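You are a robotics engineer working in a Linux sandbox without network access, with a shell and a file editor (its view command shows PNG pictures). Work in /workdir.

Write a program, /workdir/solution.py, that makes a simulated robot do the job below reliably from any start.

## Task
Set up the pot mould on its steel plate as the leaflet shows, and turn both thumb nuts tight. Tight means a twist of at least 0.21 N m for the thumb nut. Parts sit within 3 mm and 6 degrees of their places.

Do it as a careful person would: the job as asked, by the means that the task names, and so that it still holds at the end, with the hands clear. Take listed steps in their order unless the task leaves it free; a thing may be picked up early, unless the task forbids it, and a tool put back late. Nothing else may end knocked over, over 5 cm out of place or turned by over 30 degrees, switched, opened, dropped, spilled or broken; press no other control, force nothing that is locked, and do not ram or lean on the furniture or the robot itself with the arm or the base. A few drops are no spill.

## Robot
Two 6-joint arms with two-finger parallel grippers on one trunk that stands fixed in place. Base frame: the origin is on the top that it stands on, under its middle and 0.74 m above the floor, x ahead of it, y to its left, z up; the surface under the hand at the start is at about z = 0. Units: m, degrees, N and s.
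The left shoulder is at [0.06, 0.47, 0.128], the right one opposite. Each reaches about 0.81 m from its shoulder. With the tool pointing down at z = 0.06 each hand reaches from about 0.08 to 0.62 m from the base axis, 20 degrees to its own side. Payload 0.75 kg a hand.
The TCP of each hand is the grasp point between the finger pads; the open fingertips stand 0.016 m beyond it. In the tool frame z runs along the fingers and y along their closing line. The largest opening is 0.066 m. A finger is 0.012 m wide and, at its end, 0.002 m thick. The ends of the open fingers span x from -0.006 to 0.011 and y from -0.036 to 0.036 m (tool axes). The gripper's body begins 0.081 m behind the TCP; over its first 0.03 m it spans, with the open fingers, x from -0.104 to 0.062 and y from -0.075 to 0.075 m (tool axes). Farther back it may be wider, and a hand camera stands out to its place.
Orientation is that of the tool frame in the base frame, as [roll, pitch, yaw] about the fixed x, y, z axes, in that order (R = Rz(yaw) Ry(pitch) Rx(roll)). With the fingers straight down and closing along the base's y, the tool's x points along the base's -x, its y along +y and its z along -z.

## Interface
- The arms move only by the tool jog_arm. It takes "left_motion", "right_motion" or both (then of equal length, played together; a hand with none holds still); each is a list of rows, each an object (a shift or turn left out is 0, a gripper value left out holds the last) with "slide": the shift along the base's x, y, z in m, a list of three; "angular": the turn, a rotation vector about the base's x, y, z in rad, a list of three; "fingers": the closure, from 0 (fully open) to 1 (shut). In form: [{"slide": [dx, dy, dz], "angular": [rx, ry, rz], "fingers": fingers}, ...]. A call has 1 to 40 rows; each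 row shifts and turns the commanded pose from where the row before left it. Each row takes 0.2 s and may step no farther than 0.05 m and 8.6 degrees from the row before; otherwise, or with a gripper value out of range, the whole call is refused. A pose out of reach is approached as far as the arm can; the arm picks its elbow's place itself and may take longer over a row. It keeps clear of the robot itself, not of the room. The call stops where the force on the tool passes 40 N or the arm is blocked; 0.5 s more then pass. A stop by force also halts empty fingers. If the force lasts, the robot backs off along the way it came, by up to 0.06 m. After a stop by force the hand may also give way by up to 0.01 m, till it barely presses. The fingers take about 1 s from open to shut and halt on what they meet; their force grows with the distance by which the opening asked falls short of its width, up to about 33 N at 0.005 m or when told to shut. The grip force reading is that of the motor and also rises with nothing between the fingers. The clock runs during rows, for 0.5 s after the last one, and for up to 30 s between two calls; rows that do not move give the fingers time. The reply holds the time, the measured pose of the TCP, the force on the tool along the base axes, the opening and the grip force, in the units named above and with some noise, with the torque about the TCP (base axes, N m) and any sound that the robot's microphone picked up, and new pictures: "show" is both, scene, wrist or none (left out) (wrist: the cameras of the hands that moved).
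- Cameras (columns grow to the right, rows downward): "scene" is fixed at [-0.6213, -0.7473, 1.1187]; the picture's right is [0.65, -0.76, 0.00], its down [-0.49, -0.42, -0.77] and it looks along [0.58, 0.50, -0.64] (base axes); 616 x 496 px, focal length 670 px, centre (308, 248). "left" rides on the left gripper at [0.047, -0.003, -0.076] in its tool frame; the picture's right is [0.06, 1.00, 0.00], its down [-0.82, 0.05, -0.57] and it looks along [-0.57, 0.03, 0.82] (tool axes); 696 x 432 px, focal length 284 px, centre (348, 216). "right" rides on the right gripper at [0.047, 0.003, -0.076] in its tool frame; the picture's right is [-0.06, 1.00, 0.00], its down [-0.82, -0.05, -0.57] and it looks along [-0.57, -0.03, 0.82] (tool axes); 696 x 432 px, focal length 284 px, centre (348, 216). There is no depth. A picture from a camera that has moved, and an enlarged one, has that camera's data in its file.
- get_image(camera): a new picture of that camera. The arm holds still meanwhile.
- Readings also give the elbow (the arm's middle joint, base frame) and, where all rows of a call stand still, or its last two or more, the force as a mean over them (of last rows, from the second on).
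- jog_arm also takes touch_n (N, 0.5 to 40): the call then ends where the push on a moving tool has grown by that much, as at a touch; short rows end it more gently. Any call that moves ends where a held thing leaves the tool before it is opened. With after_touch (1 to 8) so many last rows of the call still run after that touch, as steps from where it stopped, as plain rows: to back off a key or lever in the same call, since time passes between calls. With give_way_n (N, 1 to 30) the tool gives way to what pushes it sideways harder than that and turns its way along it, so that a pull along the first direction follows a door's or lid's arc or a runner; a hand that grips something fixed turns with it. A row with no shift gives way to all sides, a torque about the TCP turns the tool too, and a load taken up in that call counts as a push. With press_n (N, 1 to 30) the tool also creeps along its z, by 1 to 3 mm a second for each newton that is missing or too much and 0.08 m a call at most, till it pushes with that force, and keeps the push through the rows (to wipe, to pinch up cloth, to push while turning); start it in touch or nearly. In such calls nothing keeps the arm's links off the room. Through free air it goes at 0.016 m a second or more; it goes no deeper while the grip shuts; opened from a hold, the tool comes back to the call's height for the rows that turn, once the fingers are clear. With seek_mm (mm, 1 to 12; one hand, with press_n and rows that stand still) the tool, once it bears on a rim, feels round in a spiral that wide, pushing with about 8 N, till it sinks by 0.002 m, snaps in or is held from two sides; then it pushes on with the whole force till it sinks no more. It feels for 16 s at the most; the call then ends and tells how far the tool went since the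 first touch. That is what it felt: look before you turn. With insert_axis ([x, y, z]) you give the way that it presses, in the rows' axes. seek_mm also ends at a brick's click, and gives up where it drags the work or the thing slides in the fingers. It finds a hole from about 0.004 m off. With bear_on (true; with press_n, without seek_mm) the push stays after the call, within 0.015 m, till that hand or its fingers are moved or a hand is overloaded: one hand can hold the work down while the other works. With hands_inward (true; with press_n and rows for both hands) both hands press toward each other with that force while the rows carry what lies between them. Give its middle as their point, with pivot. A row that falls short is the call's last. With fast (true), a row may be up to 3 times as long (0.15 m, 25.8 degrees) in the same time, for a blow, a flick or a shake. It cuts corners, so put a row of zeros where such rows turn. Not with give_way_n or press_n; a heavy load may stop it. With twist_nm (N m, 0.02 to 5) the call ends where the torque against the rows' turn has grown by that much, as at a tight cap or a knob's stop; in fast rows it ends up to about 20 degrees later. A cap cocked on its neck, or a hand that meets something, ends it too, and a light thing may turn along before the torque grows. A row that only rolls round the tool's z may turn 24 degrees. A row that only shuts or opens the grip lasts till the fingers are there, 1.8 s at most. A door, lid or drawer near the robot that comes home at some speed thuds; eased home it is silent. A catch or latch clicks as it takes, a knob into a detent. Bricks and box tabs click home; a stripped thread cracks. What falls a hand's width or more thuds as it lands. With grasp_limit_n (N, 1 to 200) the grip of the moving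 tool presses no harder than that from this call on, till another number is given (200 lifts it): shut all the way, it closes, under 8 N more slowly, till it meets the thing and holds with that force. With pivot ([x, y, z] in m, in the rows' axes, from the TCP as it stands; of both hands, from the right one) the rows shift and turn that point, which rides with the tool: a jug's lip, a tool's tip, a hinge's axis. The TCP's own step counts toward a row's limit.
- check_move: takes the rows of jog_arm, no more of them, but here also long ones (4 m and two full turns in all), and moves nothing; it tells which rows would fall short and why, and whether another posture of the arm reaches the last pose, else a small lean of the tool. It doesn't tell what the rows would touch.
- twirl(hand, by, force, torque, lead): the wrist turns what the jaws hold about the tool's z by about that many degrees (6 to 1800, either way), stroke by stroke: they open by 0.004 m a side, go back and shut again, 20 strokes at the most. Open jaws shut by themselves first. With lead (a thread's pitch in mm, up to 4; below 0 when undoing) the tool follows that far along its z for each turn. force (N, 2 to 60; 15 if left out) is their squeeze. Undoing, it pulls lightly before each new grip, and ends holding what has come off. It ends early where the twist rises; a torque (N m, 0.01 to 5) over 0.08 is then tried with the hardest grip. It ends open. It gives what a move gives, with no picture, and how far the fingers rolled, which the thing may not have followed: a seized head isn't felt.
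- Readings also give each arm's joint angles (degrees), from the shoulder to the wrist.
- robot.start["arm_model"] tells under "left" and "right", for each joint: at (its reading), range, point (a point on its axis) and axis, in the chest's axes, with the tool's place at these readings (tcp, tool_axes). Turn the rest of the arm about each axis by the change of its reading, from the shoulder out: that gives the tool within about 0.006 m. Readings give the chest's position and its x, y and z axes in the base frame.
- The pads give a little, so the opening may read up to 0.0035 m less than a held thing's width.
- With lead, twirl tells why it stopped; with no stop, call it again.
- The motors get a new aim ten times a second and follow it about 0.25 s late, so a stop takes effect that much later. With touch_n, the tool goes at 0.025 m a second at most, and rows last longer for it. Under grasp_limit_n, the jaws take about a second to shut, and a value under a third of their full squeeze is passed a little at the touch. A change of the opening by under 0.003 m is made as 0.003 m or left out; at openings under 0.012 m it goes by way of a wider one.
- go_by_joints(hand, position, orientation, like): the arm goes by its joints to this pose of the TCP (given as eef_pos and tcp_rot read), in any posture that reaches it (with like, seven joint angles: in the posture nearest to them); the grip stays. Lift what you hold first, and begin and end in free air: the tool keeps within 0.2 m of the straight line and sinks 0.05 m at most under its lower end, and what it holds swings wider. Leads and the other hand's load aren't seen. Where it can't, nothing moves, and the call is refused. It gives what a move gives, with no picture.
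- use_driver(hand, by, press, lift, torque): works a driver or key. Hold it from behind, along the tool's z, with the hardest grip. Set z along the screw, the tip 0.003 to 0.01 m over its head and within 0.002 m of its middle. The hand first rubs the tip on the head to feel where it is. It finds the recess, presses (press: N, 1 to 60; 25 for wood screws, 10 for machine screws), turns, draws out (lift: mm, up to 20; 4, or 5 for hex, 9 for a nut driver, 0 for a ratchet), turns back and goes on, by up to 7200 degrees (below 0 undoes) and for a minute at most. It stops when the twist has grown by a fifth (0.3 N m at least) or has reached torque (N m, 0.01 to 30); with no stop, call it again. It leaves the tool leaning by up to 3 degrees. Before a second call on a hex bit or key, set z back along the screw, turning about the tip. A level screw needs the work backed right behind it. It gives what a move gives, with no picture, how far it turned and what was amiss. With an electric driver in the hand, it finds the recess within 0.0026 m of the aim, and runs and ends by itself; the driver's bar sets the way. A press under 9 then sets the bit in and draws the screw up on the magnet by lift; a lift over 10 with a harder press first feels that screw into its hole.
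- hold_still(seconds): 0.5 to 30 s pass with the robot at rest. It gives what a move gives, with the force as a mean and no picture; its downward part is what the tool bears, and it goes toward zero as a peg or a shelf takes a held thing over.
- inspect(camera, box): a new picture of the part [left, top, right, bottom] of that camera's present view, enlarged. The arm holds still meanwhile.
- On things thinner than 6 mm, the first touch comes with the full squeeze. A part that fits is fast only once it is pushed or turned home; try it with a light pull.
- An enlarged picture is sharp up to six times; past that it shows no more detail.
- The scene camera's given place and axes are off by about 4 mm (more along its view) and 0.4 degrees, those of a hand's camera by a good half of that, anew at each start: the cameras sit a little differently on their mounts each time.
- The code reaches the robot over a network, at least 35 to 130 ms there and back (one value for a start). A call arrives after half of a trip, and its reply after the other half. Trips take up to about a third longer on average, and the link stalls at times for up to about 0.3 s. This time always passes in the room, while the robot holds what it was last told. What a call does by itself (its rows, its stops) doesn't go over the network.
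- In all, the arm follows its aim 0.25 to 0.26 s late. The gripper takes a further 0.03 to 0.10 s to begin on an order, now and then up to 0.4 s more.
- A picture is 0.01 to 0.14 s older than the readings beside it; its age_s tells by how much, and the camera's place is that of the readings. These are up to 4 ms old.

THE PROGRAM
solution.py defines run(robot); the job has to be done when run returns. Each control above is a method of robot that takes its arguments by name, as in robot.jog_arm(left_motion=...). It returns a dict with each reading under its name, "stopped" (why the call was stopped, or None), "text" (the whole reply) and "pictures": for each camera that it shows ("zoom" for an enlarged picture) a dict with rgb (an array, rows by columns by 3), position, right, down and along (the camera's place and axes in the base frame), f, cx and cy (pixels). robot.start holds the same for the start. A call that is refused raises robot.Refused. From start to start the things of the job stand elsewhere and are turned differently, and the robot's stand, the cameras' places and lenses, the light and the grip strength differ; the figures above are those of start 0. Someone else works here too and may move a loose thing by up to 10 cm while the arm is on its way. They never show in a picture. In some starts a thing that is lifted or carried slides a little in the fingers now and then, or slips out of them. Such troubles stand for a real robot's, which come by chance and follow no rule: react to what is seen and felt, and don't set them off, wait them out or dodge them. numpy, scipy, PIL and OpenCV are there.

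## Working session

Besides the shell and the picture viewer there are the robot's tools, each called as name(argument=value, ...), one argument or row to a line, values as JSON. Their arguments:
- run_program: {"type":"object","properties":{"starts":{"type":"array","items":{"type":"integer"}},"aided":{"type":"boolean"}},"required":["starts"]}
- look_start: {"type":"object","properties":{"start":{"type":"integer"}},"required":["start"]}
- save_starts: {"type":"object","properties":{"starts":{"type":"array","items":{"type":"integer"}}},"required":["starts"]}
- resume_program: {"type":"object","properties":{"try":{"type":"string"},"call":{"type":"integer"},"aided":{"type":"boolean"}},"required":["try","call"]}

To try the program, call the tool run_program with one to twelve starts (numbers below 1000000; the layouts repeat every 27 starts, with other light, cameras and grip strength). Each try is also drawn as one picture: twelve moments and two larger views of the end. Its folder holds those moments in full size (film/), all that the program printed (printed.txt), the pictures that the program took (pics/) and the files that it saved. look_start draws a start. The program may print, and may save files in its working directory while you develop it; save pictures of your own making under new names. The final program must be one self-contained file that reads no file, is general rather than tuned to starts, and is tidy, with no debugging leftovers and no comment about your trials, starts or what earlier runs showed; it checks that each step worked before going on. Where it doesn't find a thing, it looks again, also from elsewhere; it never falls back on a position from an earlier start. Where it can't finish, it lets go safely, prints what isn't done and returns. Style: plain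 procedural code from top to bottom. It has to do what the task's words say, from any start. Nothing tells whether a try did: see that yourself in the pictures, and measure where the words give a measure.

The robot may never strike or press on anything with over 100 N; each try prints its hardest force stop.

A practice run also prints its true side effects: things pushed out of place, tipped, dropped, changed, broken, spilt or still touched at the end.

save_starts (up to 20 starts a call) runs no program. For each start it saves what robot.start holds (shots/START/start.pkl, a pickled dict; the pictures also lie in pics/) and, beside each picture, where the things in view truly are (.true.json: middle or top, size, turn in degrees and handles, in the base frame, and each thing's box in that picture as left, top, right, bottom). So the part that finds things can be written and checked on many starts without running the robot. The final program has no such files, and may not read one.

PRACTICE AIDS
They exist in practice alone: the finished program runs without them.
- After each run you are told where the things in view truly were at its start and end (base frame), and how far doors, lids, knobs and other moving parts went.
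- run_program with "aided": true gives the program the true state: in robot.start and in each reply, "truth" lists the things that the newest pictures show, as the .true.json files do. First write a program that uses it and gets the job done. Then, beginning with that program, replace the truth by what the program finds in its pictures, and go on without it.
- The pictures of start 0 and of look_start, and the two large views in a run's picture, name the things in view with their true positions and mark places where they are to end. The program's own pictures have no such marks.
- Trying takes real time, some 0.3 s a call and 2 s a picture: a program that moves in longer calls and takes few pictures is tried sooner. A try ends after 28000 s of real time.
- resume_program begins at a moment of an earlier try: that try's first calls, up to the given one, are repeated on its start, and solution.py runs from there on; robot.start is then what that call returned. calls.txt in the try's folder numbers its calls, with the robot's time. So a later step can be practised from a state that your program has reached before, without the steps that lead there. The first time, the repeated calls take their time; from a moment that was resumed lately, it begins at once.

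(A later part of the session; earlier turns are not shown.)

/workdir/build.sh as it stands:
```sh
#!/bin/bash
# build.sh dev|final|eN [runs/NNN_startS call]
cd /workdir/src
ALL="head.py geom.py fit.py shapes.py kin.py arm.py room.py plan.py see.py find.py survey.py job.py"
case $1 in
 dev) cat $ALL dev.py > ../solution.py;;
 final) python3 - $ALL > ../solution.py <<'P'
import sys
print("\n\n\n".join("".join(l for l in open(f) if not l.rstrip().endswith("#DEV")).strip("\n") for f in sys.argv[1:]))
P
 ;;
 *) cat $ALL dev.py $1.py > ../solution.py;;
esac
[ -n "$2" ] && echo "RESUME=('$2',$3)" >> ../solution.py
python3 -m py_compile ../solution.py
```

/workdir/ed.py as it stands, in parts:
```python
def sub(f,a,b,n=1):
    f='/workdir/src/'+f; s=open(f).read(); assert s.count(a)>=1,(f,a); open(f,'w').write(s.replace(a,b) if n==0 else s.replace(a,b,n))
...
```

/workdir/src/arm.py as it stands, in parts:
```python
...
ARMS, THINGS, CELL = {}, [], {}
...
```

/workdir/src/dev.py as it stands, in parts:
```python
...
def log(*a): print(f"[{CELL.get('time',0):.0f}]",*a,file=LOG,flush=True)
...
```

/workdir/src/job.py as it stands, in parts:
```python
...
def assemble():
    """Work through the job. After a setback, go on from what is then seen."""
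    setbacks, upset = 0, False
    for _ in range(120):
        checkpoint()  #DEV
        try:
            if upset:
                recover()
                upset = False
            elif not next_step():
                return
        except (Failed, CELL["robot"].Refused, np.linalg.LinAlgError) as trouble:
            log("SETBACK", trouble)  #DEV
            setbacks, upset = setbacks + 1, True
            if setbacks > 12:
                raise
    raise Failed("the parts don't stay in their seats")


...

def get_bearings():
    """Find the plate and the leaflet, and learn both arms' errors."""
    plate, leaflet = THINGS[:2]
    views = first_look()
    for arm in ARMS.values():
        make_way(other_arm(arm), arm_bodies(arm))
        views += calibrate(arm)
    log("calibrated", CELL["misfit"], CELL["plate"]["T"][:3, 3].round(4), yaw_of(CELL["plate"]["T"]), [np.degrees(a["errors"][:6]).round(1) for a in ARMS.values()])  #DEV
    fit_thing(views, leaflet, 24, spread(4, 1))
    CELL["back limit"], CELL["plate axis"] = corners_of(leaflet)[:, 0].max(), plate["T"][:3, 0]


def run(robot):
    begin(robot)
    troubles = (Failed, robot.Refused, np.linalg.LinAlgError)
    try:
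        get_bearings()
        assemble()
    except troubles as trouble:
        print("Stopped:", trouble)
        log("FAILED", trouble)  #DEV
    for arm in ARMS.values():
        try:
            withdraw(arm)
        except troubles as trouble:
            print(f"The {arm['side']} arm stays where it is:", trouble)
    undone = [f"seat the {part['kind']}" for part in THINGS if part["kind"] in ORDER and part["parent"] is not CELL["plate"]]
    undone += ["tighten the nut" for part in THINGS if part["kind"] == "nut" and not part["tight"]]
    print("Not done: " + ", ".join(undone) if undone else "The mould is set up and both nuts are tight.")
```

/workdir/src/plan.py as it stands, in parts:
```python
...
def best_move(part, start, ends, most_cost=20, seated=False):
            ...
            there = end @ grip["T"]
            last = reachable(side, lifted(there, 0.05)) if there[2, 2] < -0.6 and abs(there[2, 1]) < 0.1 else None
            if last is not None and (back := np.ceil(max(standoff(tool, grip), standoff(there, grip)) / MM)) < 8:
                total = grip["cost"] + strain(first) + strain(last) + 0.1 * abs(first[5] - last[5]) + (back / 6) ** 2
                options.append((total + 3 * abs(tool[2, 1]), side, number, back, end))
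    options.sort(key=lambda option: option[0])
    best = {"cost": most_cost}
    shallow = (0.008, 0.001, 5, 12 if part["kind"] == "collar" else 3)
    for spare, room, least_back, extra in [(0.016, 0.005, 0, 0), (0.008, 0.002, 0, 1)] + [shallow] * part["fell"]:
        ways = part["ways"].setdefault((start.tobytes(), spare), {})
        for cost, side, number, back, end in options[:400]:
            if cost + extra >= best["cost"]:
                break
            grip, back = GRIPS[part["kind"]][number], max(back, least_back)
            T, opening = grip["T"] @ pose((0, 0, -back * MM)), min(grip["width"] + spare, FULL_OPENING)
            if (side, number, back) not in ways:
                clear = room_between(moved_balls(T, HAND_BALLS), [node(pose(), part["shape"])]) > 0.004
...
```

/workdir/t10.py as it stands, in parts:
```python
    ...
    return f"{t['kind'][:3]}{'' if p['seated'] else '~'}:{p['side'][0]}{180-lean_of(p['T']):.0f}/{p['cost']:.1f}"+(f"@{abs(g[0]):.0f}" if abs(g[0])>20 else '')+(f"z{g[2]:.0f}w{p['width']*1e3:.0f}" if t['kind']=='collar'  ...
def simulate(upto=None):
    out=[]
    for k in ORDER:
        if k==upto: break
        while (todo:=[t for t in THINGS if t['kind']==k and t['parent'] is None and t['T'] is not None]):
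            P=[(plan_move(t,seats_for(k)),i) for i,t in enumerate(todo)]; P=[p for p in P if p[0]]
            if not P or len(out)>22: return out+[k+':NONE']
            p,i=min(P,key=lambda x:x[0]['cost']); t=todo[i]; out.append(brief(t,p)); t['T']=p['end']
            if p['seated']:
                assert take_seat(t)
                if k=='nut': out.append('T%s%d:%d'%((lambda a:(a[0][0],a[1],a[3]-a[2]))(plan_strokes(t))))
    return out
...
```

```bash
cd /workdir; python3 - <<'P'
from ed import *
sub('plan.py','[shallow] * part["fell"]','[shallow] * bool(part["fell"])')
sub('job.py','''    troubles = (Failed, robot.Refused, np.linalg.LinAlgError)
    try:
        get_bearings()
        assemble()
    except troubles as trouble:
        print("Stopped:", trouble)
        log("FAILED", trouble)  #DEV
''','''    try:
        get_bearings()
        assemble()
    except Exception as trouble:
        print("Stopped:", trouble)
        log("FAILED", __import__("traceback").format_exc())  #DEV
''')
sub('job.py','''        except troubles as trouble:
            print(f"The''','''        except Exception as trouble:
            log("FAILED", __import__("traceback").format_exc())  #DEV
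            print(f"The''')
sub('job.py','''        except (Failed, CELL["robot"].Refused, np.linalg.LinAlgError) as trouble:
            log("SETBACK", trouble)  #DEV''','''        except (Failed, CELL["robot"].Refused, ValueError) as trouble:
            log("SETBACK", trouble if isinstance(trouble, Failed) else __import__("traceback").format_exc())  #DEV''')
P
python3 -c "import numpy as np; print(np.__version__, np.linalg.LinAlgError.__mro__)"
grep -n 'leaves\|arrives' src/room.py; cat src/see.py src/find.py src/survey.py
```

```text
2.3.5 (<class 'numpy.linalg.LinAlgError'>, <class 'ValueError'>, <class 'Exception'>, <class 'BaseException'>, <class 'object'>)
121:        leaves, arrives = open_between(start, via), open_between(via, goal)
122:        if leaves and arrives:
124:        from_start += [via] * leaves
125:        to_goal += [via] * arrives
# ---------------------------------------------------------------- looking and measuring

ERROR_SPREAD = np.r_[np.radians([0.7, 0.7, 0.7, 3, 3, 3]), spread(1, 0.3)]
HAND_SPREAD = spread(1.2, 0.3)
UPRIGHT_SPREAD = spread((0.5, 0.5, 0.003), (0.003, 0.003, 0.3))
# The share of its outline that each kind has to show at a close look.
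GOOD_MATCH = {"core": 0.8, "long wall": 0.58, "end wall": 0.53, "collar": 0.7, "bar": 0.82, "pin": 0.65, "nut": 0.72}


def ranged(reach, step):
    return np.arange(-round(reach / step), round(reach / step) + 1) * step


def all_bodies():
    return standing() + [body for arm in ARMS.values() for body in arm_bodies(arm)]


def middle_of(thing):
    return carry(world(thing), thing["shape"]["middle"])


def corners_of(*things):
    return np.concatenate([carry(world(thing), thing["shape"]["corners"]) for thing in things])


def snap(name, points=None):
    """A new view by this camera, enlarged round the points where that is worth it."""
    lens = CELL["lenses"][name]
    size = lens["size"]
    pixels = np.array([(0, 0), size]) if points is None else np.clip(project(lens, points)[0], 0, size)
    half = size * max(((np.ptp(pixels, axis=0) + 24) / size).max(), 1 / 5) / 2
    if half[0] > 0.42 * size[0]:
        picture = CELL["robot"].get_image(camera=name)["pictures"][name]
    else:
        middle = np.clip((pixels.min(0) + pixels.max(0)) / 2, half, size - half)
        box = [int(edge) for edge in np.r_[middle - half, middle + half]]
        picture = CELL["robot"].inspect(camera=name, box=box)["pictures"]["zoom"]
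    return make_view(picture, lens["camera"])


def snapshot(view, anchor=None):
    """A copy of the view, with its camera and the robot in it fixed as they are now, or tied to the anchor."""
    frame = pose() if anchor is None else inv(world(anchor))
    robot = [node(frame @ world(body), body["shape"], anchor) for arm in ARMS.values() for body in arm_bodies(arm)]
    camera = node(frame @ world(view["camera"]), None, anchor)
    return dict(view, camera=camera, robot=robot + [CELL["fixtures"]], fields={})


def fit_mount(arm, views):
    """Find where the camera really sits from the fingers' edges in its views."""
    fingers, shifts = list(arm["fingers"].values()), ranged(6, 1)
    arm["camera"]["T"] = arm["given mount"]
    hand = arm["hand"]["T"]
    grid = pose_grid(pose(), np.zeros(3), shifts, shifts, shifts, [0], [0], [0])
    scores = sum(edge_scores(view, finger, [], hand @ grid @ finger["T"], 2)[0] for finger in fingers for view in views)
    arm["camera"]["T"] = inv(grid[scores.argmax()]) @ arm["given mount"]
    result = fit(views, fingers, [], [(arm["camera"], arm["given mount"], spread(2.5, 0.02))], [1, 0.6, 0.4])
    log("mount", arm["side"], fmt(gap(arm["given mount"], arm["camera"]["T"])), result[1].round(2))  #DEV


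def sight_plate(arm, view, doubt):
    """Find the hand's pose from the plate in its view, if it is off by up to doubt degrees, and keep the sighting.

    Gives the view, tied to the plate, in a list that is empty if the plate wasn't seen."""
    hand, plate, bodies, views = arm["hand"], CELL["plate"], all_bodies(), []
    angles = ranged(doubt, 0.7)
    grid = pose_grid(pose(), world(arm["camera"])[:3, 3], [0], [0], [0], angles, angles, ranged(doubt, 1.5))
    scores = edge_scores(view, plate, bodies, grid @ plate["T"], 3, 200)[0]
    hand["T"] = inv(grid[scores.argmax()]) @ hand["T"]
    covariance, share, count = fit([view], [plate], bodies, [(hand, hand["T"], spread(15, 3))], [8, 5, 3, 2, 1.5])
    log("sight", arm["side"], np.degrees(arm["read"]).round(), fmt(gap(true_pose(arm["side"], arm["read"], arm["errors"]), hand["T"])), share.round(2), count)  #DEV
    keep(view, [plate], "sight")  #DEV
    if share[0] > 0.55 and count[0] > 120:
        weights = np.linalg.cholesky(np.linalg.inv(4 * covariance + np.diag(spread(0.3, 0.06) ** 2))).T
        CELL["sightings"].append((arm["side"], arm["read"], inv(plate["T"]) @ hand["T"], weights))
        views.append(snapshot(view, plate))
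        solve_errors()
    update_arm(arm)
    return views


def solve_errors():
    """Find the joints' errors and the plate's place that best explain all sightings."""
    sigma, first = np.r_[ERROR_SPREAD, ERROR_SPREAD, 0.02, 0.02, 0.05], CELL["plate"]["T"]

    def unpack(z):
        x = z * sigma
        return {"left": x[:12], "right": x[12:24]}, nudged(first, np.array([x[24], x[25], 0, 0, 0, x[26]]))

    def misfit(z):
        errors, plate = unpack(z)
        misses = np.array([weights @ gap(plate @ seen, true_pose(side, read, errors[side]))
                           for side, read, seen, weights in CELL["sightings"]])
        return np.r_[z, (misses / (1 + (misses ** 2).sum(1, keepdims=True) / 60) ** 0.25).ravel()]

    result = least_squares(misfit, np.r_[np.r_[ARMS["left"]["errors"], ARMS["right"]["errors"]] / sigma[:24], 0, 0, 0],
                           method="lm", ftol=1e-4)
    errors, CELL["plate"]["T"] = unpack(result.x)
    CELL["misfit"] = np.linalg.norm(result.fun[27:].reshape(-1, 6), axis=1).round(1)  #DEV
    for side, arm in ARMS.items():
        arm["errors"] = errors[side]
        update_arm(arm)


def sightings_by(arm):
    return sum(sighting[0] == arm["side"] for sighting in CELL["sightings"])


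def calibrate(arm):
    """Learn the arm's errors by looking at the plate from several sides. Gives the views."""
    shots, views = [], []
    for distance, dip, swing, roll in ((0.27, 70, 25, 55), (0.27, 70, -25, -55), (0.33, 38, 35, -25), (0.33, 38, -35, 25),
                                       (0.24, 88, 0, 0), (0.3, 55, 0, 0), (0.26, 50, 0, 85), (0.26, 50, 0, -85),
                                       (0.35, 60, 15, 30), (0.35, 60, -15, -30)):
        if len(views) >= 5:
            break
        points = carry(CELL["plate"]["T"], [(-0.04, 0, 0.02), (0.04, 0, 0.02)])
        q = viewpoint(arm, points, distance, dip, outward(arm, points.mean(0)) + swing,
                      standing() + arm_bodies(other_arm(arm)), roll)
        if q is not None and travel(arm, q):
            shots.append(snap(arm["side"]))
            if len(shots) == 2:
                fit_mount(arm, shots)
            views += sight_plate(arm, shots[-1], 9 if sightings_by(arm) < 2 else 4)
    if len(views) < 3:
        raise Failed(f"the {arm['side']} hand's camera doesn't show the plate clearly")
    return views


def search_near(views, thing, shifts, turns, bodies, lengthwise=None, blur=2):
    """Put the thing at the likeliest of the poses round its own, level with it."""
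    T = world(thing)
    frame = flat(*middle_of(thing)[:2], yaw_of(T))
    shifts_along = shifts if lengthwise is None else lengthwise
    grid = frame @ pose_grid(pose(), np.zeros(3), shifts_along, shifts, [0], [0], [0], turns) @ inv(frame) @ T
    best = grid[sum(edge_scores(view, thing, bodies, grid, blur, 150)[0] for view in views).argmax()]
    thing["T"] = thing["T"] @ inv(T) @ best


def resting_spread(T):
    """Six standard deviations, in its own axes, for a thing that rests in about this pose."""
    upward = T[2, :3] ** 2
    return spread(np.sqrt(25 - 24.9 * upward), np.sqrt(0.04 + 16 * upward))


def look_at_part(arm, part):
    """Measure a loose part from the hand above it. Tells whether it is there.

    A long part is also tried farther along its own line. A later guess counts only if it fits clearly better."""
    hand, before, bodies, radius = arm["hand"], part["T"], all_bodies(), part["shape"]["radius"]
    views = [snap(arm["side"], corners_of(part) + 0.02 * np.sign(corners_of(part) - middle_of(part)))]
    shifts = (0, -0.04, 0.04, -0.08, 0.08) if radius > 0.05 and lean_of(before) < 2 else (0,)
    read, best = hand["T"], None
    for shift, guess in itertools.product(shifts, look_alikes(part) if lean_of(before) < 2 else [before]):
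        hand["T"], part["T"] = read, guess @ pose((shift, 0, 0))
        search_near(views, part, ranged(12, 1), ranged(6, 1.5), bodies, ranged(12 + 120 * radius, 1.5))
        free = [(part, part["T"], resting_spread(part["T"])), (hand, read, HAND_SPREAD)]
        _, (share,), (count,) = fit(views, [part], bodies, free, [2, 1.2, 0.8])
        log("    guess", shift, fmt(gap(before, part["T"])), round(share, 2), count)  #DEV
        if best is None or (share > best[0] + 0.04 and share * count > 0.8 * best[0] * best[1]):
            best = share, count, part["T"], hand["T"]
    share, count, part["T"], hand["T"] = best
    log("  look", part["kind"], fmt(gap(before, part["T"])), "hand", fmt(gap(read, hand["T"])), round(share, 2), count)  #DEV
    keep(views[0], [part], "look")  #DEV
    doubts = len(failed_grips(part, before)) + part["fell"]
    seen = count > 30 and share > max(GOOD_MATCH[part["kind"]] - 0.08 * doubts, 0.5)
    if seen:
        keep_trim(arm)
    update_arm(arm)
    return seen


def restore(free):
    for n, T, _ in free:
        n["T"] = T


def poses_of(nodes):
    return [(n, n["T"], None) for n in nodes]


def mould_match(matched, count):
    """The matched share of the plate's edge points, or that of the parts on it if it is greater."""
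    return max(matched[0] / max(count[0], 1), matched[1:].sum() / (count[1:].sum() + 50))


def sight_hand(view, mould, bodies, hand):
    """Find the hand's pose from the mould in its view. Where the match is poor, also try the hand turned about its wrist."""
    read, results = hand["T"], []
    turns = pose_grid(pose(), carry(read, (0, 0, -WRIST_TO_TCP)), [0], [0], [0], *[ranged(2.1, 0.35)] * 3)
    for searching in (False, True):
        hand["T"] = read
        if searching:
            scores = sum(edge_scores(view, thing, bodies, turns @ world(thing), 2, 60)[0] for thing in mould)
            hand["T"] = inv(turns[scores.argmax()]) @ read
        _, share, count = fit([view], mould, bodies, [(hand, hand["T"], HAND_SPREAD)], [3, 2])
        match = share @ count / (count.sum() + 1)
        results.append(((match - 0.04) * (match > 0.48) if searching else match, hand["T"], share * count, count))
        if match > 0.78 or count.sum() < 150:
            break
    _, hand["T"], matched, count = max(results, key=lambda result: result[0])
    if len(results) > 1: log("    hand", [(round(r[0], 2), fmt(gap(read, r[1]))) for r in results], count.sum())  #DEV
    return matched, count


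def sight_mould(views, mould, bodies, hands):
    """Find the hands' poses from the mould in their views, and the mould's if it has been shifted."""
    plate = mould[0]
    match = mould_match(*np.sum([sight_hand(view, mould, bodies, hand) for view, (hand, _, _) in zip(views, hands)], 0))
    if match > 0.62:
        return
    unshifted = poses_of([plate] + [hand for hand, _, _ in hands])
    restore(hands)
    search_near(views, plate, ranged(36, 3), ranged(12, 1.5), bodies, ranged(99, 3), 4)
    free = hands + [(plate, plate["T"], spread((4, 4, 0.003), (0.003, 0.003, 2)))]
    _, share, count = fit(views, mould, bodies, free, [4, 3, 2])
    shifted = mould_match(share * count, count)
    log("  PLATE", fmt(gap(unshifted[0][1], plate["T"])), round(match, 2), round(shifted, 2))  #DEV
    if shifted < max(match + 0.08, 0.45):
        restore(unshifted)
        if match < 0.35:
            restore(hands)
            plate["doubted"] = True
            raise Failed("the plate isn't in its place")


def look_at_work(arm, part, *trials):
    """Measure the part and the hand against the mould, with both hands' cameras. Tells whether the part is there.

    A trial holds poses to try for the part, in the frame that it hangs on, and six standard deviations.
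    A later trial counts only if it fits clearly better."""
    watcher, plate, bodies = other_arm(arm), CELL["plate"], all_bodies()
    mould = [plate] + [thing for thing in THINGS if thing["parent"] is plate and thing is not part]
    mould *= int(np.linalg.norm((middle_of(part) - middle_of(plate))[:2]) < 0.125 and not plate["doubted"])
    views = [snap(arm["side"]), snap(watcher["side"], corners_of(part, *mould[:1]))]
    if part["shape"]["radius"] < 0.04:
        around = middle_of(part) + 0.035 * np.r_[np.eye(3), -np.eye(3)]
        views += [snap(arm["side"], around), snap(watcher["side"], around)]
    free = [(a["hand"], a["hand"]["T"], HAND_SPREAD) for a in (arm, watcher)]
    if mould:
        sight_mould(views[:2], mould, bodies, free)
    walls = [thing for thing in mould if thing["kind"] == "long wall" and not thing["doubted"]]
    free += [(wall, wall["T"], UPRIGHT_SPREAD) for wall in walls if "wall" in part["kind"]]
    start, results = poses_of([part] + [n for n, _, _ in free]), []
    for poses, doubt in trials:
        restore(start)
        frame = world(part) @ inv(part["T"])
        part["T"] = poses[sum(edge_scores(view, part, bodies, frame @ poses, 2, 120)[0] for view in views).argmax()]
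        _, share, count = fit(views, [part] + mould, bodies, free + [(part, part["T"], doubt)], [2, 1.2, 0.8])
        results.append((share[0] - 0.05 * len(results), share, count, poses_of(n for n, _, _ in start)))
    _, share, count, poses = max(results, key=lambda result: result[0])
    restore(poses)
    log("  work", part["kind"], fmt(gap(start[0][1], part["T"])), "hand", fmt(gap(free[0][1], arm["hand"]["T"])), np.round([r[1][0] for r in results], 2), share[1:].round(2), count, [fmt(gap(T, n["T"])) for n, T, _ in free[2:]])  #DEV
    for view in views: keep(view, [part] + mould, "work")  #DEV
    for a in (arm, watcher):
        keep_trim(a)
    for wall, matched, shown in zip(mould, share[1:], count[1:]):
        free_standing = part["kind"] in ("long wall", "end wall", "collar") and any(wall is other for other in walls)
        if free_standing and shown > 150 and matched < (0.32 if arm["held"] else 0.4):
            wall["doubted"] = wall["fell"] = True
            raise Failed("a long wall has fallen over")
    return share[0] > 0.45 and count[0] > 30
# ---------------------------------------------------------------- finding things by colour and outline
# A colour is log(red / green), log(blue / green) and log(green), each less that of the table.

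COLOURS = {
    "table": ((-0.03, -0.05, -0.15), (0.03, 0.05, 0.15)),
    "leaflet": ((-0.17, 0.07, -1.3), (-0.01, 0.32, 0.8)),
    "plate": ((-0.18, 0.17, -0.7), (-0.07, 0.33, -0.15)),
    "collar": ((0.33, -0.16, -1.7), (0.95, 0.25, -0.35)),
    "core": ((0.17, -0.6, -1.3), (0.65, -0.12, 0.05)),
    "end wall": ((-0.8, 0.31, -1.3), (-0.14, 0.9, 0.15)),
    "bar": ((0.095, -0.27, -1.5), (0.3, 0.07, -0.33)),
    "holder": ((0.05, -0.24, -1.0), (0.18, -0.08, 0.14)),
    "long wall": ((-0.14, 0.07, -0.22), (-0.02, 0.26, 0.5)),
    "pin": ((-0.06, -1.4, -0.7), (0.2, -0.35, 0.45)),
< truncated lines 282-436 >
...  return [spin("x", angle) for angle in (0, 90, 180, 270)] + [spin("y", angle) for angle in (90, 270)]


def half_turn(shape, axis):
    """The pose that turns the shape half round about its middle."""
    middle = shape["middle"] * (0, 0, 1)
    return pose(middle) @ spin(axis, 180) @ pose(-middle)


def look_alikes(thing):
    """The poses in which the thing shows about the same patch of colour as in its own."""
    kind, T, shape = thing["kind"], thing["T"], thing["shape"]
    if kind == "pin" and thing["fell"]:
        head = shape["skin"].mean(0)
        turns = [pose()] + [spin("z", yaw) @ spin("y", 85) for yaw in range(0, 360, 12)]
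        return [T] + [pose(carry(T, head)) @ other @ pose(-head) for other in turns]
    turns = [spin("z", yaw) for yaw in {"long wall": (0, 180), "nut": (0, 15, 30)}.get(kind, (0,))]
    if thing["fell"] and kind not in EITHER_WAY_UP:
        turns += [half_turn(shape, "x") @ other for other in turns]
    return [T @ other for other in turns]


def fit_thing(views, thing, reach, camera_doubt):
    """Fit the thing's outline from about reach mm off. Gives the share of it that was matched and the number of points."""
    bodies, views = standing()[1:], [dict(view, camera=node(world(view["camera"]))) for view in views]
    turns = ranged(1, 1 / 3) * min(12, np.degrees(reach * MM / thing["shape"]["radius"]))
    search_near(views, thing, ranged(reach, min(reach / 4, 4)), turns, bodies)
    doubt = spread(reach, 6) if thing["fell"] else spread((reach, reach, 0.1), (0.05, 0.05, 5))
    free = [(thing, thing["T"], doubt)] + [(view["camera"], view["camera"]["T"], camera_doubt) for view in views]
    _, share, count = fit(views, [thing], bodies, free, [r for r in (12, 8, 5, 3, 2, 1.3) if r <= 0.7 * reach + 1])
    return share[0], count[0]


def guesses_for(thing, views, maps, last, within):
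    """Up to seven unlike poses to try for the thing, within this distance of its last pose if it had one."""
    area = (np.zeros(3), np.inf) if last is None else (carry(last, thing["shape"]["middle"]), thing["shape"]["radius"] + within)
    poses, guesses = likely_poses(views, maps, thing, False, *area), []
    if thing["fell"]:
        poses = [last] * (last is not None) + poses[:1] + likely_poses(views, maps, thing, True, *area)
    for T in poses:
        if all(np.linalg.norm(gap(T, other) * (1, 1, 1, 0.03, 0.03, 0.03)) > 0.004 for other in guesses):
            guesses.append(T)
    return guesses[:7]


def best_fitting(thing, guesses, views, maps, roughly):
    """The pose near one of the guesses in which the thing best fits the views' edges and colours, or None if it fits in none."""
    shape, best = thing["shape"], (0, 0, None)
    for guess in guesses:
        sizes = [colour_scores([view], [match], shape, guess[None])[1][0] * view["f"] / np.linalg.norm(gap(world(view["camera"]), guess)[:3])
                 for view, match in zip(views, maps)]
        near = [views[k] for k in np.argsort(sizes)[-4:]]
        thing["T"] = guess
        for thing["T"] in look_alikes(thing):
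            share, count = fit_thing(near, thing, max(6, 60 * shape["radius"] * (1 + roughly)), spread(4, 1))
            score, area = colour_scores(views, maps, shape, thing["T"][None])
            log("    try", thing["kind"], fmt(gap(pose(), thing["T"])), round(share, 2), count, (score / (area + 1e-9)).round(2))  #DEV
            if share > 0.44 + 12 / (count + 25) and score[0] > 0.05 * area[0] and share ** 4 * count > best[0]:
                best = share ** 4 * count, share, thing["T"]
        if best[1] > 0.7 and not thing["fell"]:
            break
    return best[2]


def find(thing, views, roughly=False, within=np.inf, searches=1):
    """Look for the thing in these views and note its pose. Roughly, the cameras may be some degrees off.

    Patches of its colour that turn out to be something else are left out of further searches."""
    thing["T"] = None
    maps, refuted = [colour_map(view, thing, thing["fell"]) for view in views], []
    for _ in range(searches):
        left = [np.where(covered_by(view, refuted, 3), np.minimum(match, 0), match) for view, match in zip(views, maps)]
        guesses = guesses_for(thing, views, left, thing["last"], within)
        thing["T"] = best_fitting(thing, guesses, views, maps, roughly)
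        if thing["T"] is not None:
            return True
        refuted += [node(guess, thing["shape"]) for guess in guesses]
    return False


def find_leaflet(leaflet, views):
    """Look for the leaflet, which stands facing the robot: first for its printed face, then for its outline and ruled lines."""
    face = np.array([on_board(x, up) for x in np.linspace(-190, 190, 12) for up in np.linspace(20, 280, 7)]) * MM
    beside = np.array([on_board(x, up) for x in (-245, 245) for up in np.linspace(40, 280, 7)]
                      + [on_board(x, up) for x in np.linspace(-190, 190, 12) for up in (-25, 330)]) * MM
    grid = pose_grid(flat(0.55, 0, -90), (0.55, 0, 0), ranged(300, 15), ranged(450, 15), [0], [0], [0], ranged(12, 12))
    scores = np.zeros(len(grid))
    for view in views:
        paper = np.float32(has_colour(view, "leaflet"))
        printed = cv2.blur(np.float32(edge_field(view, 2).max(0) > 128), (15, 15))
        match = np.minimum(cv2.blur(paper, (15, 15)) / 0.3, printed / 0.25).clip(0, 1) - 0.5
        match = cv2.copyMakeBorder((match * ~view["screened"])[1:-1, 1:-1], 1, 1, 1, 1, cv2.BORDER_CONSTANT)
        scores += sample(match, project(view, carry_all(grid, face))[0]).mean(1)
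        scores -= sample(np.maximum(match, 0), project(view, carry_all(grid, beside))[0]).mean(1)
    best, tried = (0, None), []
    for T in grid[np.argsort(-scores)[:60]]:
        if len(tried) < 3 and all(np.linalg.norm(gap(T, other)[:3]) > 0.04 for other in tried):
            tried.append(T)
            leaflet["T"] = T
            share, count = fit_thing(views, leaflet, 32, spread(4, 1))
            log("    leaflet", fmt(gap(pose(), T)), fmt(gap(pose(), leaflet["T"])), round(share, 2), count)  #DEV
            if share > max(0.5, best[0]) and count > 150:
                best = share, leaflet["T"]
    leaflet["T"] = best[1]
    return best[1] is not None
# ---------------------------------------------------------------- getting to know the table

KINDS = ("plate", "leaflet", "collar", "core", "end wall", "end wall", "bar", "holder", "long wall", "long wall",
         "pin", "pin", "nut", "nut")
TABLE = np.array([(x, y, z) for x in (-0.15, 0.65) for y in (-0.45, 0.55) for z in (0, 0.1)])
OVER_ALL, OVER_PARTS = 0.28, 0.12
LOOKOUTS = ((45, 90), (45, -90), (45, 0), (10, 0), (85, 0), (80, 90), (15, -90), (105, -60), (60, 45))


def first_look():
    """Find the plate and the leaflet with the hands high over everything. Gives the views."""
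    plate, leaflet = THINGS[:2]
    views = []
    for arm in ARMS.values():
        drawn_in = np.where([0, 1, 1, 0, 1, 0], raised(arm, 0), arm["q"])
        move(arm, eased(arm["q"], drawn_in))
    for inward in (40, 65, 15, 85):
        arrived = [arm for arm in ARMS.values() if travel(arm, raised(arm, inward))]
        scene, shots = snapshot(snap("scene", TABLE)), [snap(arm["side"]) for arm in arrived]
        for arm, shot in zip(arrived, shots):
            fit_mount(arm, [shot])
        for view in [scene] + [snapshot(shot) for shot in shots]:
            if CELL["sightings"] or find(plate, [view], roughly=view is not scene):
                views += [view for arm, shot in zip(arrived, shots) for view in sight_plate(arm, shot, 9)]
            if CELL["sightings"]:
                break
        views.append(scene)
        if CELL["sightings"] and find_leaflet(leaflet, views):
            CELL["back limit"], CELL["floor"] = corners_of(leaflet)[:, 0].max(), OVER_PARTS
            return views
    raise Failed("the plate and the leaflet can't be made out")


def align_scene():
    """Find how the scene camera really stands from the plate and the leaflet in its view."""
    plate, leaflet, camera = *THINGS[:2], CELL["lenses"]["scene"]["camera"]
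    view, given, place = snap("scene", corners_of(plate, leaflet)), camera["T"], leaflet["T"]
    angles, bodies = ranged(1.2, 0.15), all_bodies()[1:]
    grid = pose_grid(pose(), given[:3, 3], [0], [0], [0], angles, angles, angles[::2])
    camera["T"] = inv(grid[edge_scores(view, plate, bodies, grid @ plate["T"], 2, 150)[0].argmax()]) @ given
    free = [(camera, given, spread(6, 0.5)), (leaflet, place, spread((4, 4, 0.1), (0.05, 0.05, 1)))]
    _, share, count = fit([view], [plate, leaflet], bodies, free, [8, 5, 3, 2])
    log("scene", fmt(gap(given, camera["T"])), share.round(2), count)  #DEV
    keep(view, [plate, leaflet], "scene")  #DEV
    if share[0] < 0.65 or count[0] < 100:
        camera["T"], leaflet["T"] = given, place


def look_round(inward, roll):
    """Views of the table by both hands, from high up."""
    arrived = [arm for arm in ARMS.values() if travel(arm, raised(arm, inward, roll=roll), FULL_OPENING)]
    return [snapshot(snap(arm["side"])) for arm in arrived]


def look_down_at(point):
    """Views of the table round this point by both hands."""
    views = []
    for arm in ARMS.values():
        q = viewpoint(arm, np.array([(*point[:2], 0.02)]), 0.33, 70, outward(arm, point), standing() + arm_bodies(other_arm(arm)))
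        if q is not None and travel(arm, q, FULL_OPENING):
            views.append(snapshot(snap(arm["side"])))
        make_way(arm, arm_bodies(other_arm(arm)))
    return views


def come_to_rest(part):
    """Make a fallen part's pose exact where it lies level, or on the table, and take the handiest of those that look the same."""
    T, shape = part["T"], part["shape"]
    if part["kind"] in EITHER_WAY_UP and T[2, 2] < 0:
        T = T @ half_turn(shape, "x")
    if part["kind"] == "pin":
        T = T @ spin("z", np.degrees(np.arctan2(-T[2, 1], -T[2, 0])))
    upward = max((rest[2, :3] for rest in resting_turns()), key=lambda way: way @ T[2, :3])
    tilt, middle = np.cross(T[:3, :3] @ upward, (0, 0, 1)), carry(T, shape["middle"])
    if np.linalg.norm(tilt) < 0.0012 / shape["radius"] + 0.015:
        T = pose(middle, turn(tilt)) @ pose(-middle) @ T
    part["T"] = on_table(T[None].copy(), shape)[0] if carry(T, shape["corners"])[:, 2].min() < 0.005 else T


def fit_all_ways(wide, close, part):
    """Fit a fallen part, which may lie anyhow, to wide and close views. Gives the matched share of its outline."""
    shape, bodies = part["shape"], standing()[1:]
    for scale in 0.72 ** np.arange(8):
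        poses = scattered(part["T"][None], shape, scale * np.repeat([0.003 + 0.06 * shape["radius"], 0.14], 3), 1200)
        scores = sum(edge_scores(view, part, bodies, poses, 1 + (scale > 0.3), 150)[0] for view in wide)
        part["T"] = poses[scores.argmax()]
    share, count = fit_thing(close, part, 3, HAND_SPREAD)
    log("    close", fmt(gap(pose(), part["T"])), round(share, 2), count)  #DEV
    return share * count / (count + 40)


def look_closely(part):
    """Find out from nearby, and from several sides, how a fallen part lies. Its place is forgotten if it isn't there."""
    wide, close, results = [], [], []
    points = corners_of(part) + 0.012 * np.sign(corners_of(part) - middle_of(part))
    for arm in ARMS.values():
        for dip, swing in ((42, 35), (55, -35)):
            q = viewpoint(arm, points, 0.17 + part["shape"]["radius"], dip, outward(arm, middle_of(part)) + swing,
                          standing() + arm_bodies(other_arm(arm)))
            if q is not None and travel(arm, q, FULL_OPENING):
                wide.append(snapshot(snap(arm["side"])))
                close.append(snapshot(snap(arm["side"], points)))
        make_way(arm, arm_bodies(other_arm(arm)))
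    dump(part, wide, close)  #DEV
    if wide:
        maps = [colour_map(view, part, True) for view in wide]
        for part["T"] in guesses_for(part, wide, maps, part["T"], 0.05) + [part["last"]] * (part["last"] is not None):
            for part["T"] in look_alikes(part)[:1 if part["kind"] == "pin" else None]:
                results.append((fit_all_ways(wide, close, part) + 0.015 * part["T"][2, 2], part["T"]))
            if max(match for match, _ in results) > 0.75:
                break
        match, part["T"] = max(results, key=lambda result: result[0])
        log("CLOSE", part["kind"], round(match, 2), (middle_of(part) * 1e3).round(), part["T"][2, :3].round(2), spy(part, True))  #DEV
        for view in close: keep(view, [part], "close")  #DEV
        if match < 0.57:
            part["T"] = None
            return
    come_to_rest(part)


def survey():
    """Find the things whose places aren't known, from as many lookouts as it takes, and from three at least if they are many.

    A lost thing is first looked for near its last place."""
    CELL["floor"], plate = OVER_PARTS, CELL["plate"]
    lost = [thing for thing in THINGS if thing["T"] is None]
    least = 3 if len(lost) > 8 else 1
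    views = [view for thing in lost[:3] if thing["last"] is not None for view in look_down_at(carry(thing["last"], thing["shape"]["middle"]))]
    for count, (inward, roll) in enumerate(LOOKOUTS, 1):
        views += look_round(inward, roll)
        if count == 1 and least > 1:
            align_scene()
        if count % 3 == 1:
            views.append(snapshot(snap("scene", TABLE)))
        for thing in lost:
            thing["fell"] |= thing["T"] is None and thing["kind"] in GRIPS and count > least + 3
            within, searches = 0.12 + 0.01 * count ** 2, 1 + (count > least + 1)
            if thing["T"] is None and count >= least + thing["fell"] and find(thing, views, False, within, searches):
                log("SURVEY", count, thing["kind"], fmt(gap(pose(), thing["T"])))  #DEV
                if thing is plate and plate["T"][:3, 0] @ CELL["plate axis"] < 0:
                    plate["T"] = plate["T"] @ spin("z", 180)
        if all(thing["T"] is not None for thing in lost):
            break
    else:
        raise Failed("not found: " + ", ".join(thing["kind"] for thing in lost if thing["T"] is None))
    CELL["floor"] = 0.0
    for thing in lost:
        if thing["fell"]:
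            look_closely(thing)


def all_in_place(arm):
    """Whether the loose things in the hand's view still stand where they did. The places of others are forgotten."""
    view, shifts = snapshot(snap(arm["side"])), ranged(16, 4)
    for thing in standing(*THINGS[:2])[1:]:
        if thing["parent"] is None:
            poses = pose_grid(thing["T"], np.zeros(3), shifts, shifts, [0], [0], [0], [0])
            scores, areas = colour_scores([view], [colour_map(view, thing, True)], thing["shape"], poses)
            if areas.min() > 0 and (scores / areas).max() < -0.55:
                log("MOVED", thing["kind"], (scores / areas).max(), areas.mean() * 1e4)  #DEV
                keep(view, [thing], "moved")  #DEV
                forget(thing)
    return all(thing["T"] is not None for thing in THINGS)
```

```bash
cd /workdir; sed -i 's/(Failed, CELL\["robot"\].Refused, ValueError)/(Failed, CELL["robot"].Refused, ValueError)/' src/job.py; grep -n '\] \* \|\] \*= ' src/find.py src/see.py src/survey.py src/job.py | grep -v '\*\* ' | head -20; ./build.sh dev; sed -i 's/^def simulate(upto=None):/def simulate(upto=None):/' t10.py; time python3 t10.py 0 5 12
```

```text
src/find.py:159:        sigma = scale * np.r_[0.3 * shape["radius"] * np.array([1, 1, 0.5 * fallen]), 0.25 * fallen, 0.25 * fallen, 0.3]
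src/find.py:174:    middle = shape["middle"] * (0, 0, 1)
src/find.py:207:        poses = [last] * (last is not None) + poses[:1] + likely_poses(views, maps, thing, True, *area)
src/find.py:218:        sizes = [colour_scores([view], [match], shape, guess[None])[1][0] * view["f"] / np.linalg.norm(gap(world(view["camera"]), guess)[:3])
src/find.py:223:            share, count = fit_thing(near, thing, max(6, 60 * shape["radius"] * (1 + roughly)), spread(4, 1))
src/see.py:160:        if best is None or (share > best[0] + 0.04 and share * count > 0.8 * best[0] * best[1]):
src/see.py:190:    turns = pose_grid(pose(), carry(read, (0, 0, -WRIST_TO_TCP)), [0], [0], [0], *[ranged(2.1, 0.35)] * 3)
src/survey.py:107:        for part["T"] in guesses_for(part, wide, maps, part["T"], 0.05) + [part["last"]] * (part["last"] is not None):
src/job.py:192:        dip(arm, pose(-place[:3, 1] * 0.002) @ aimed_pose(arm))
src/job.py:346:                running += [-arm["twist"]] * (not near)
src/job.py:448:    lowest = corners_of(*arm["fingers"].values(), *[arm["held"]] * bool(arm["held"]))[:, 2].min()
0 4s cor:r0/0.1 lon:l10/0.4 lon:l28/1.9 end:l0/0.4 end~:l0/2.9 end:r0/0.1 col:r0/0.1@83z12w8 bar:l20/1.2 pin:r10/0.2 pin:l28/1.6 nut:l0/0.0 Tl0:330 nut:r20/1.0 Tr0:325
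5 4s cor:r0/0.1 lon:r28/2.0 lon:l36/2.5 end:l28/2.4 end~:l10/3.5 end:r10/0.7 col:r0/0.1@83z12w8 bar:r0/0.1 pin:l28/1.3 pin:l36/2.9 nut:l10/0.2 Tl0:325 nut:r28/1.3 Tr0:330
12 10s cor:r0/0.2 lon~:l0/2.6 lon:r0/0.1 lon:l36/5.6@68 end:r20/0.8 end~:l10/3.2 end:r10/0.5 col:r0/0.1@83z12w8 bar:r10/2.5@45 pin:r10/0.2 pin:l36/2.9 nut:r0/0.0 Tr0:330 nut:r28/1.3 Tr20:90
real	0m18.897s
user	0m19.072s
sys	0m0.104s
```

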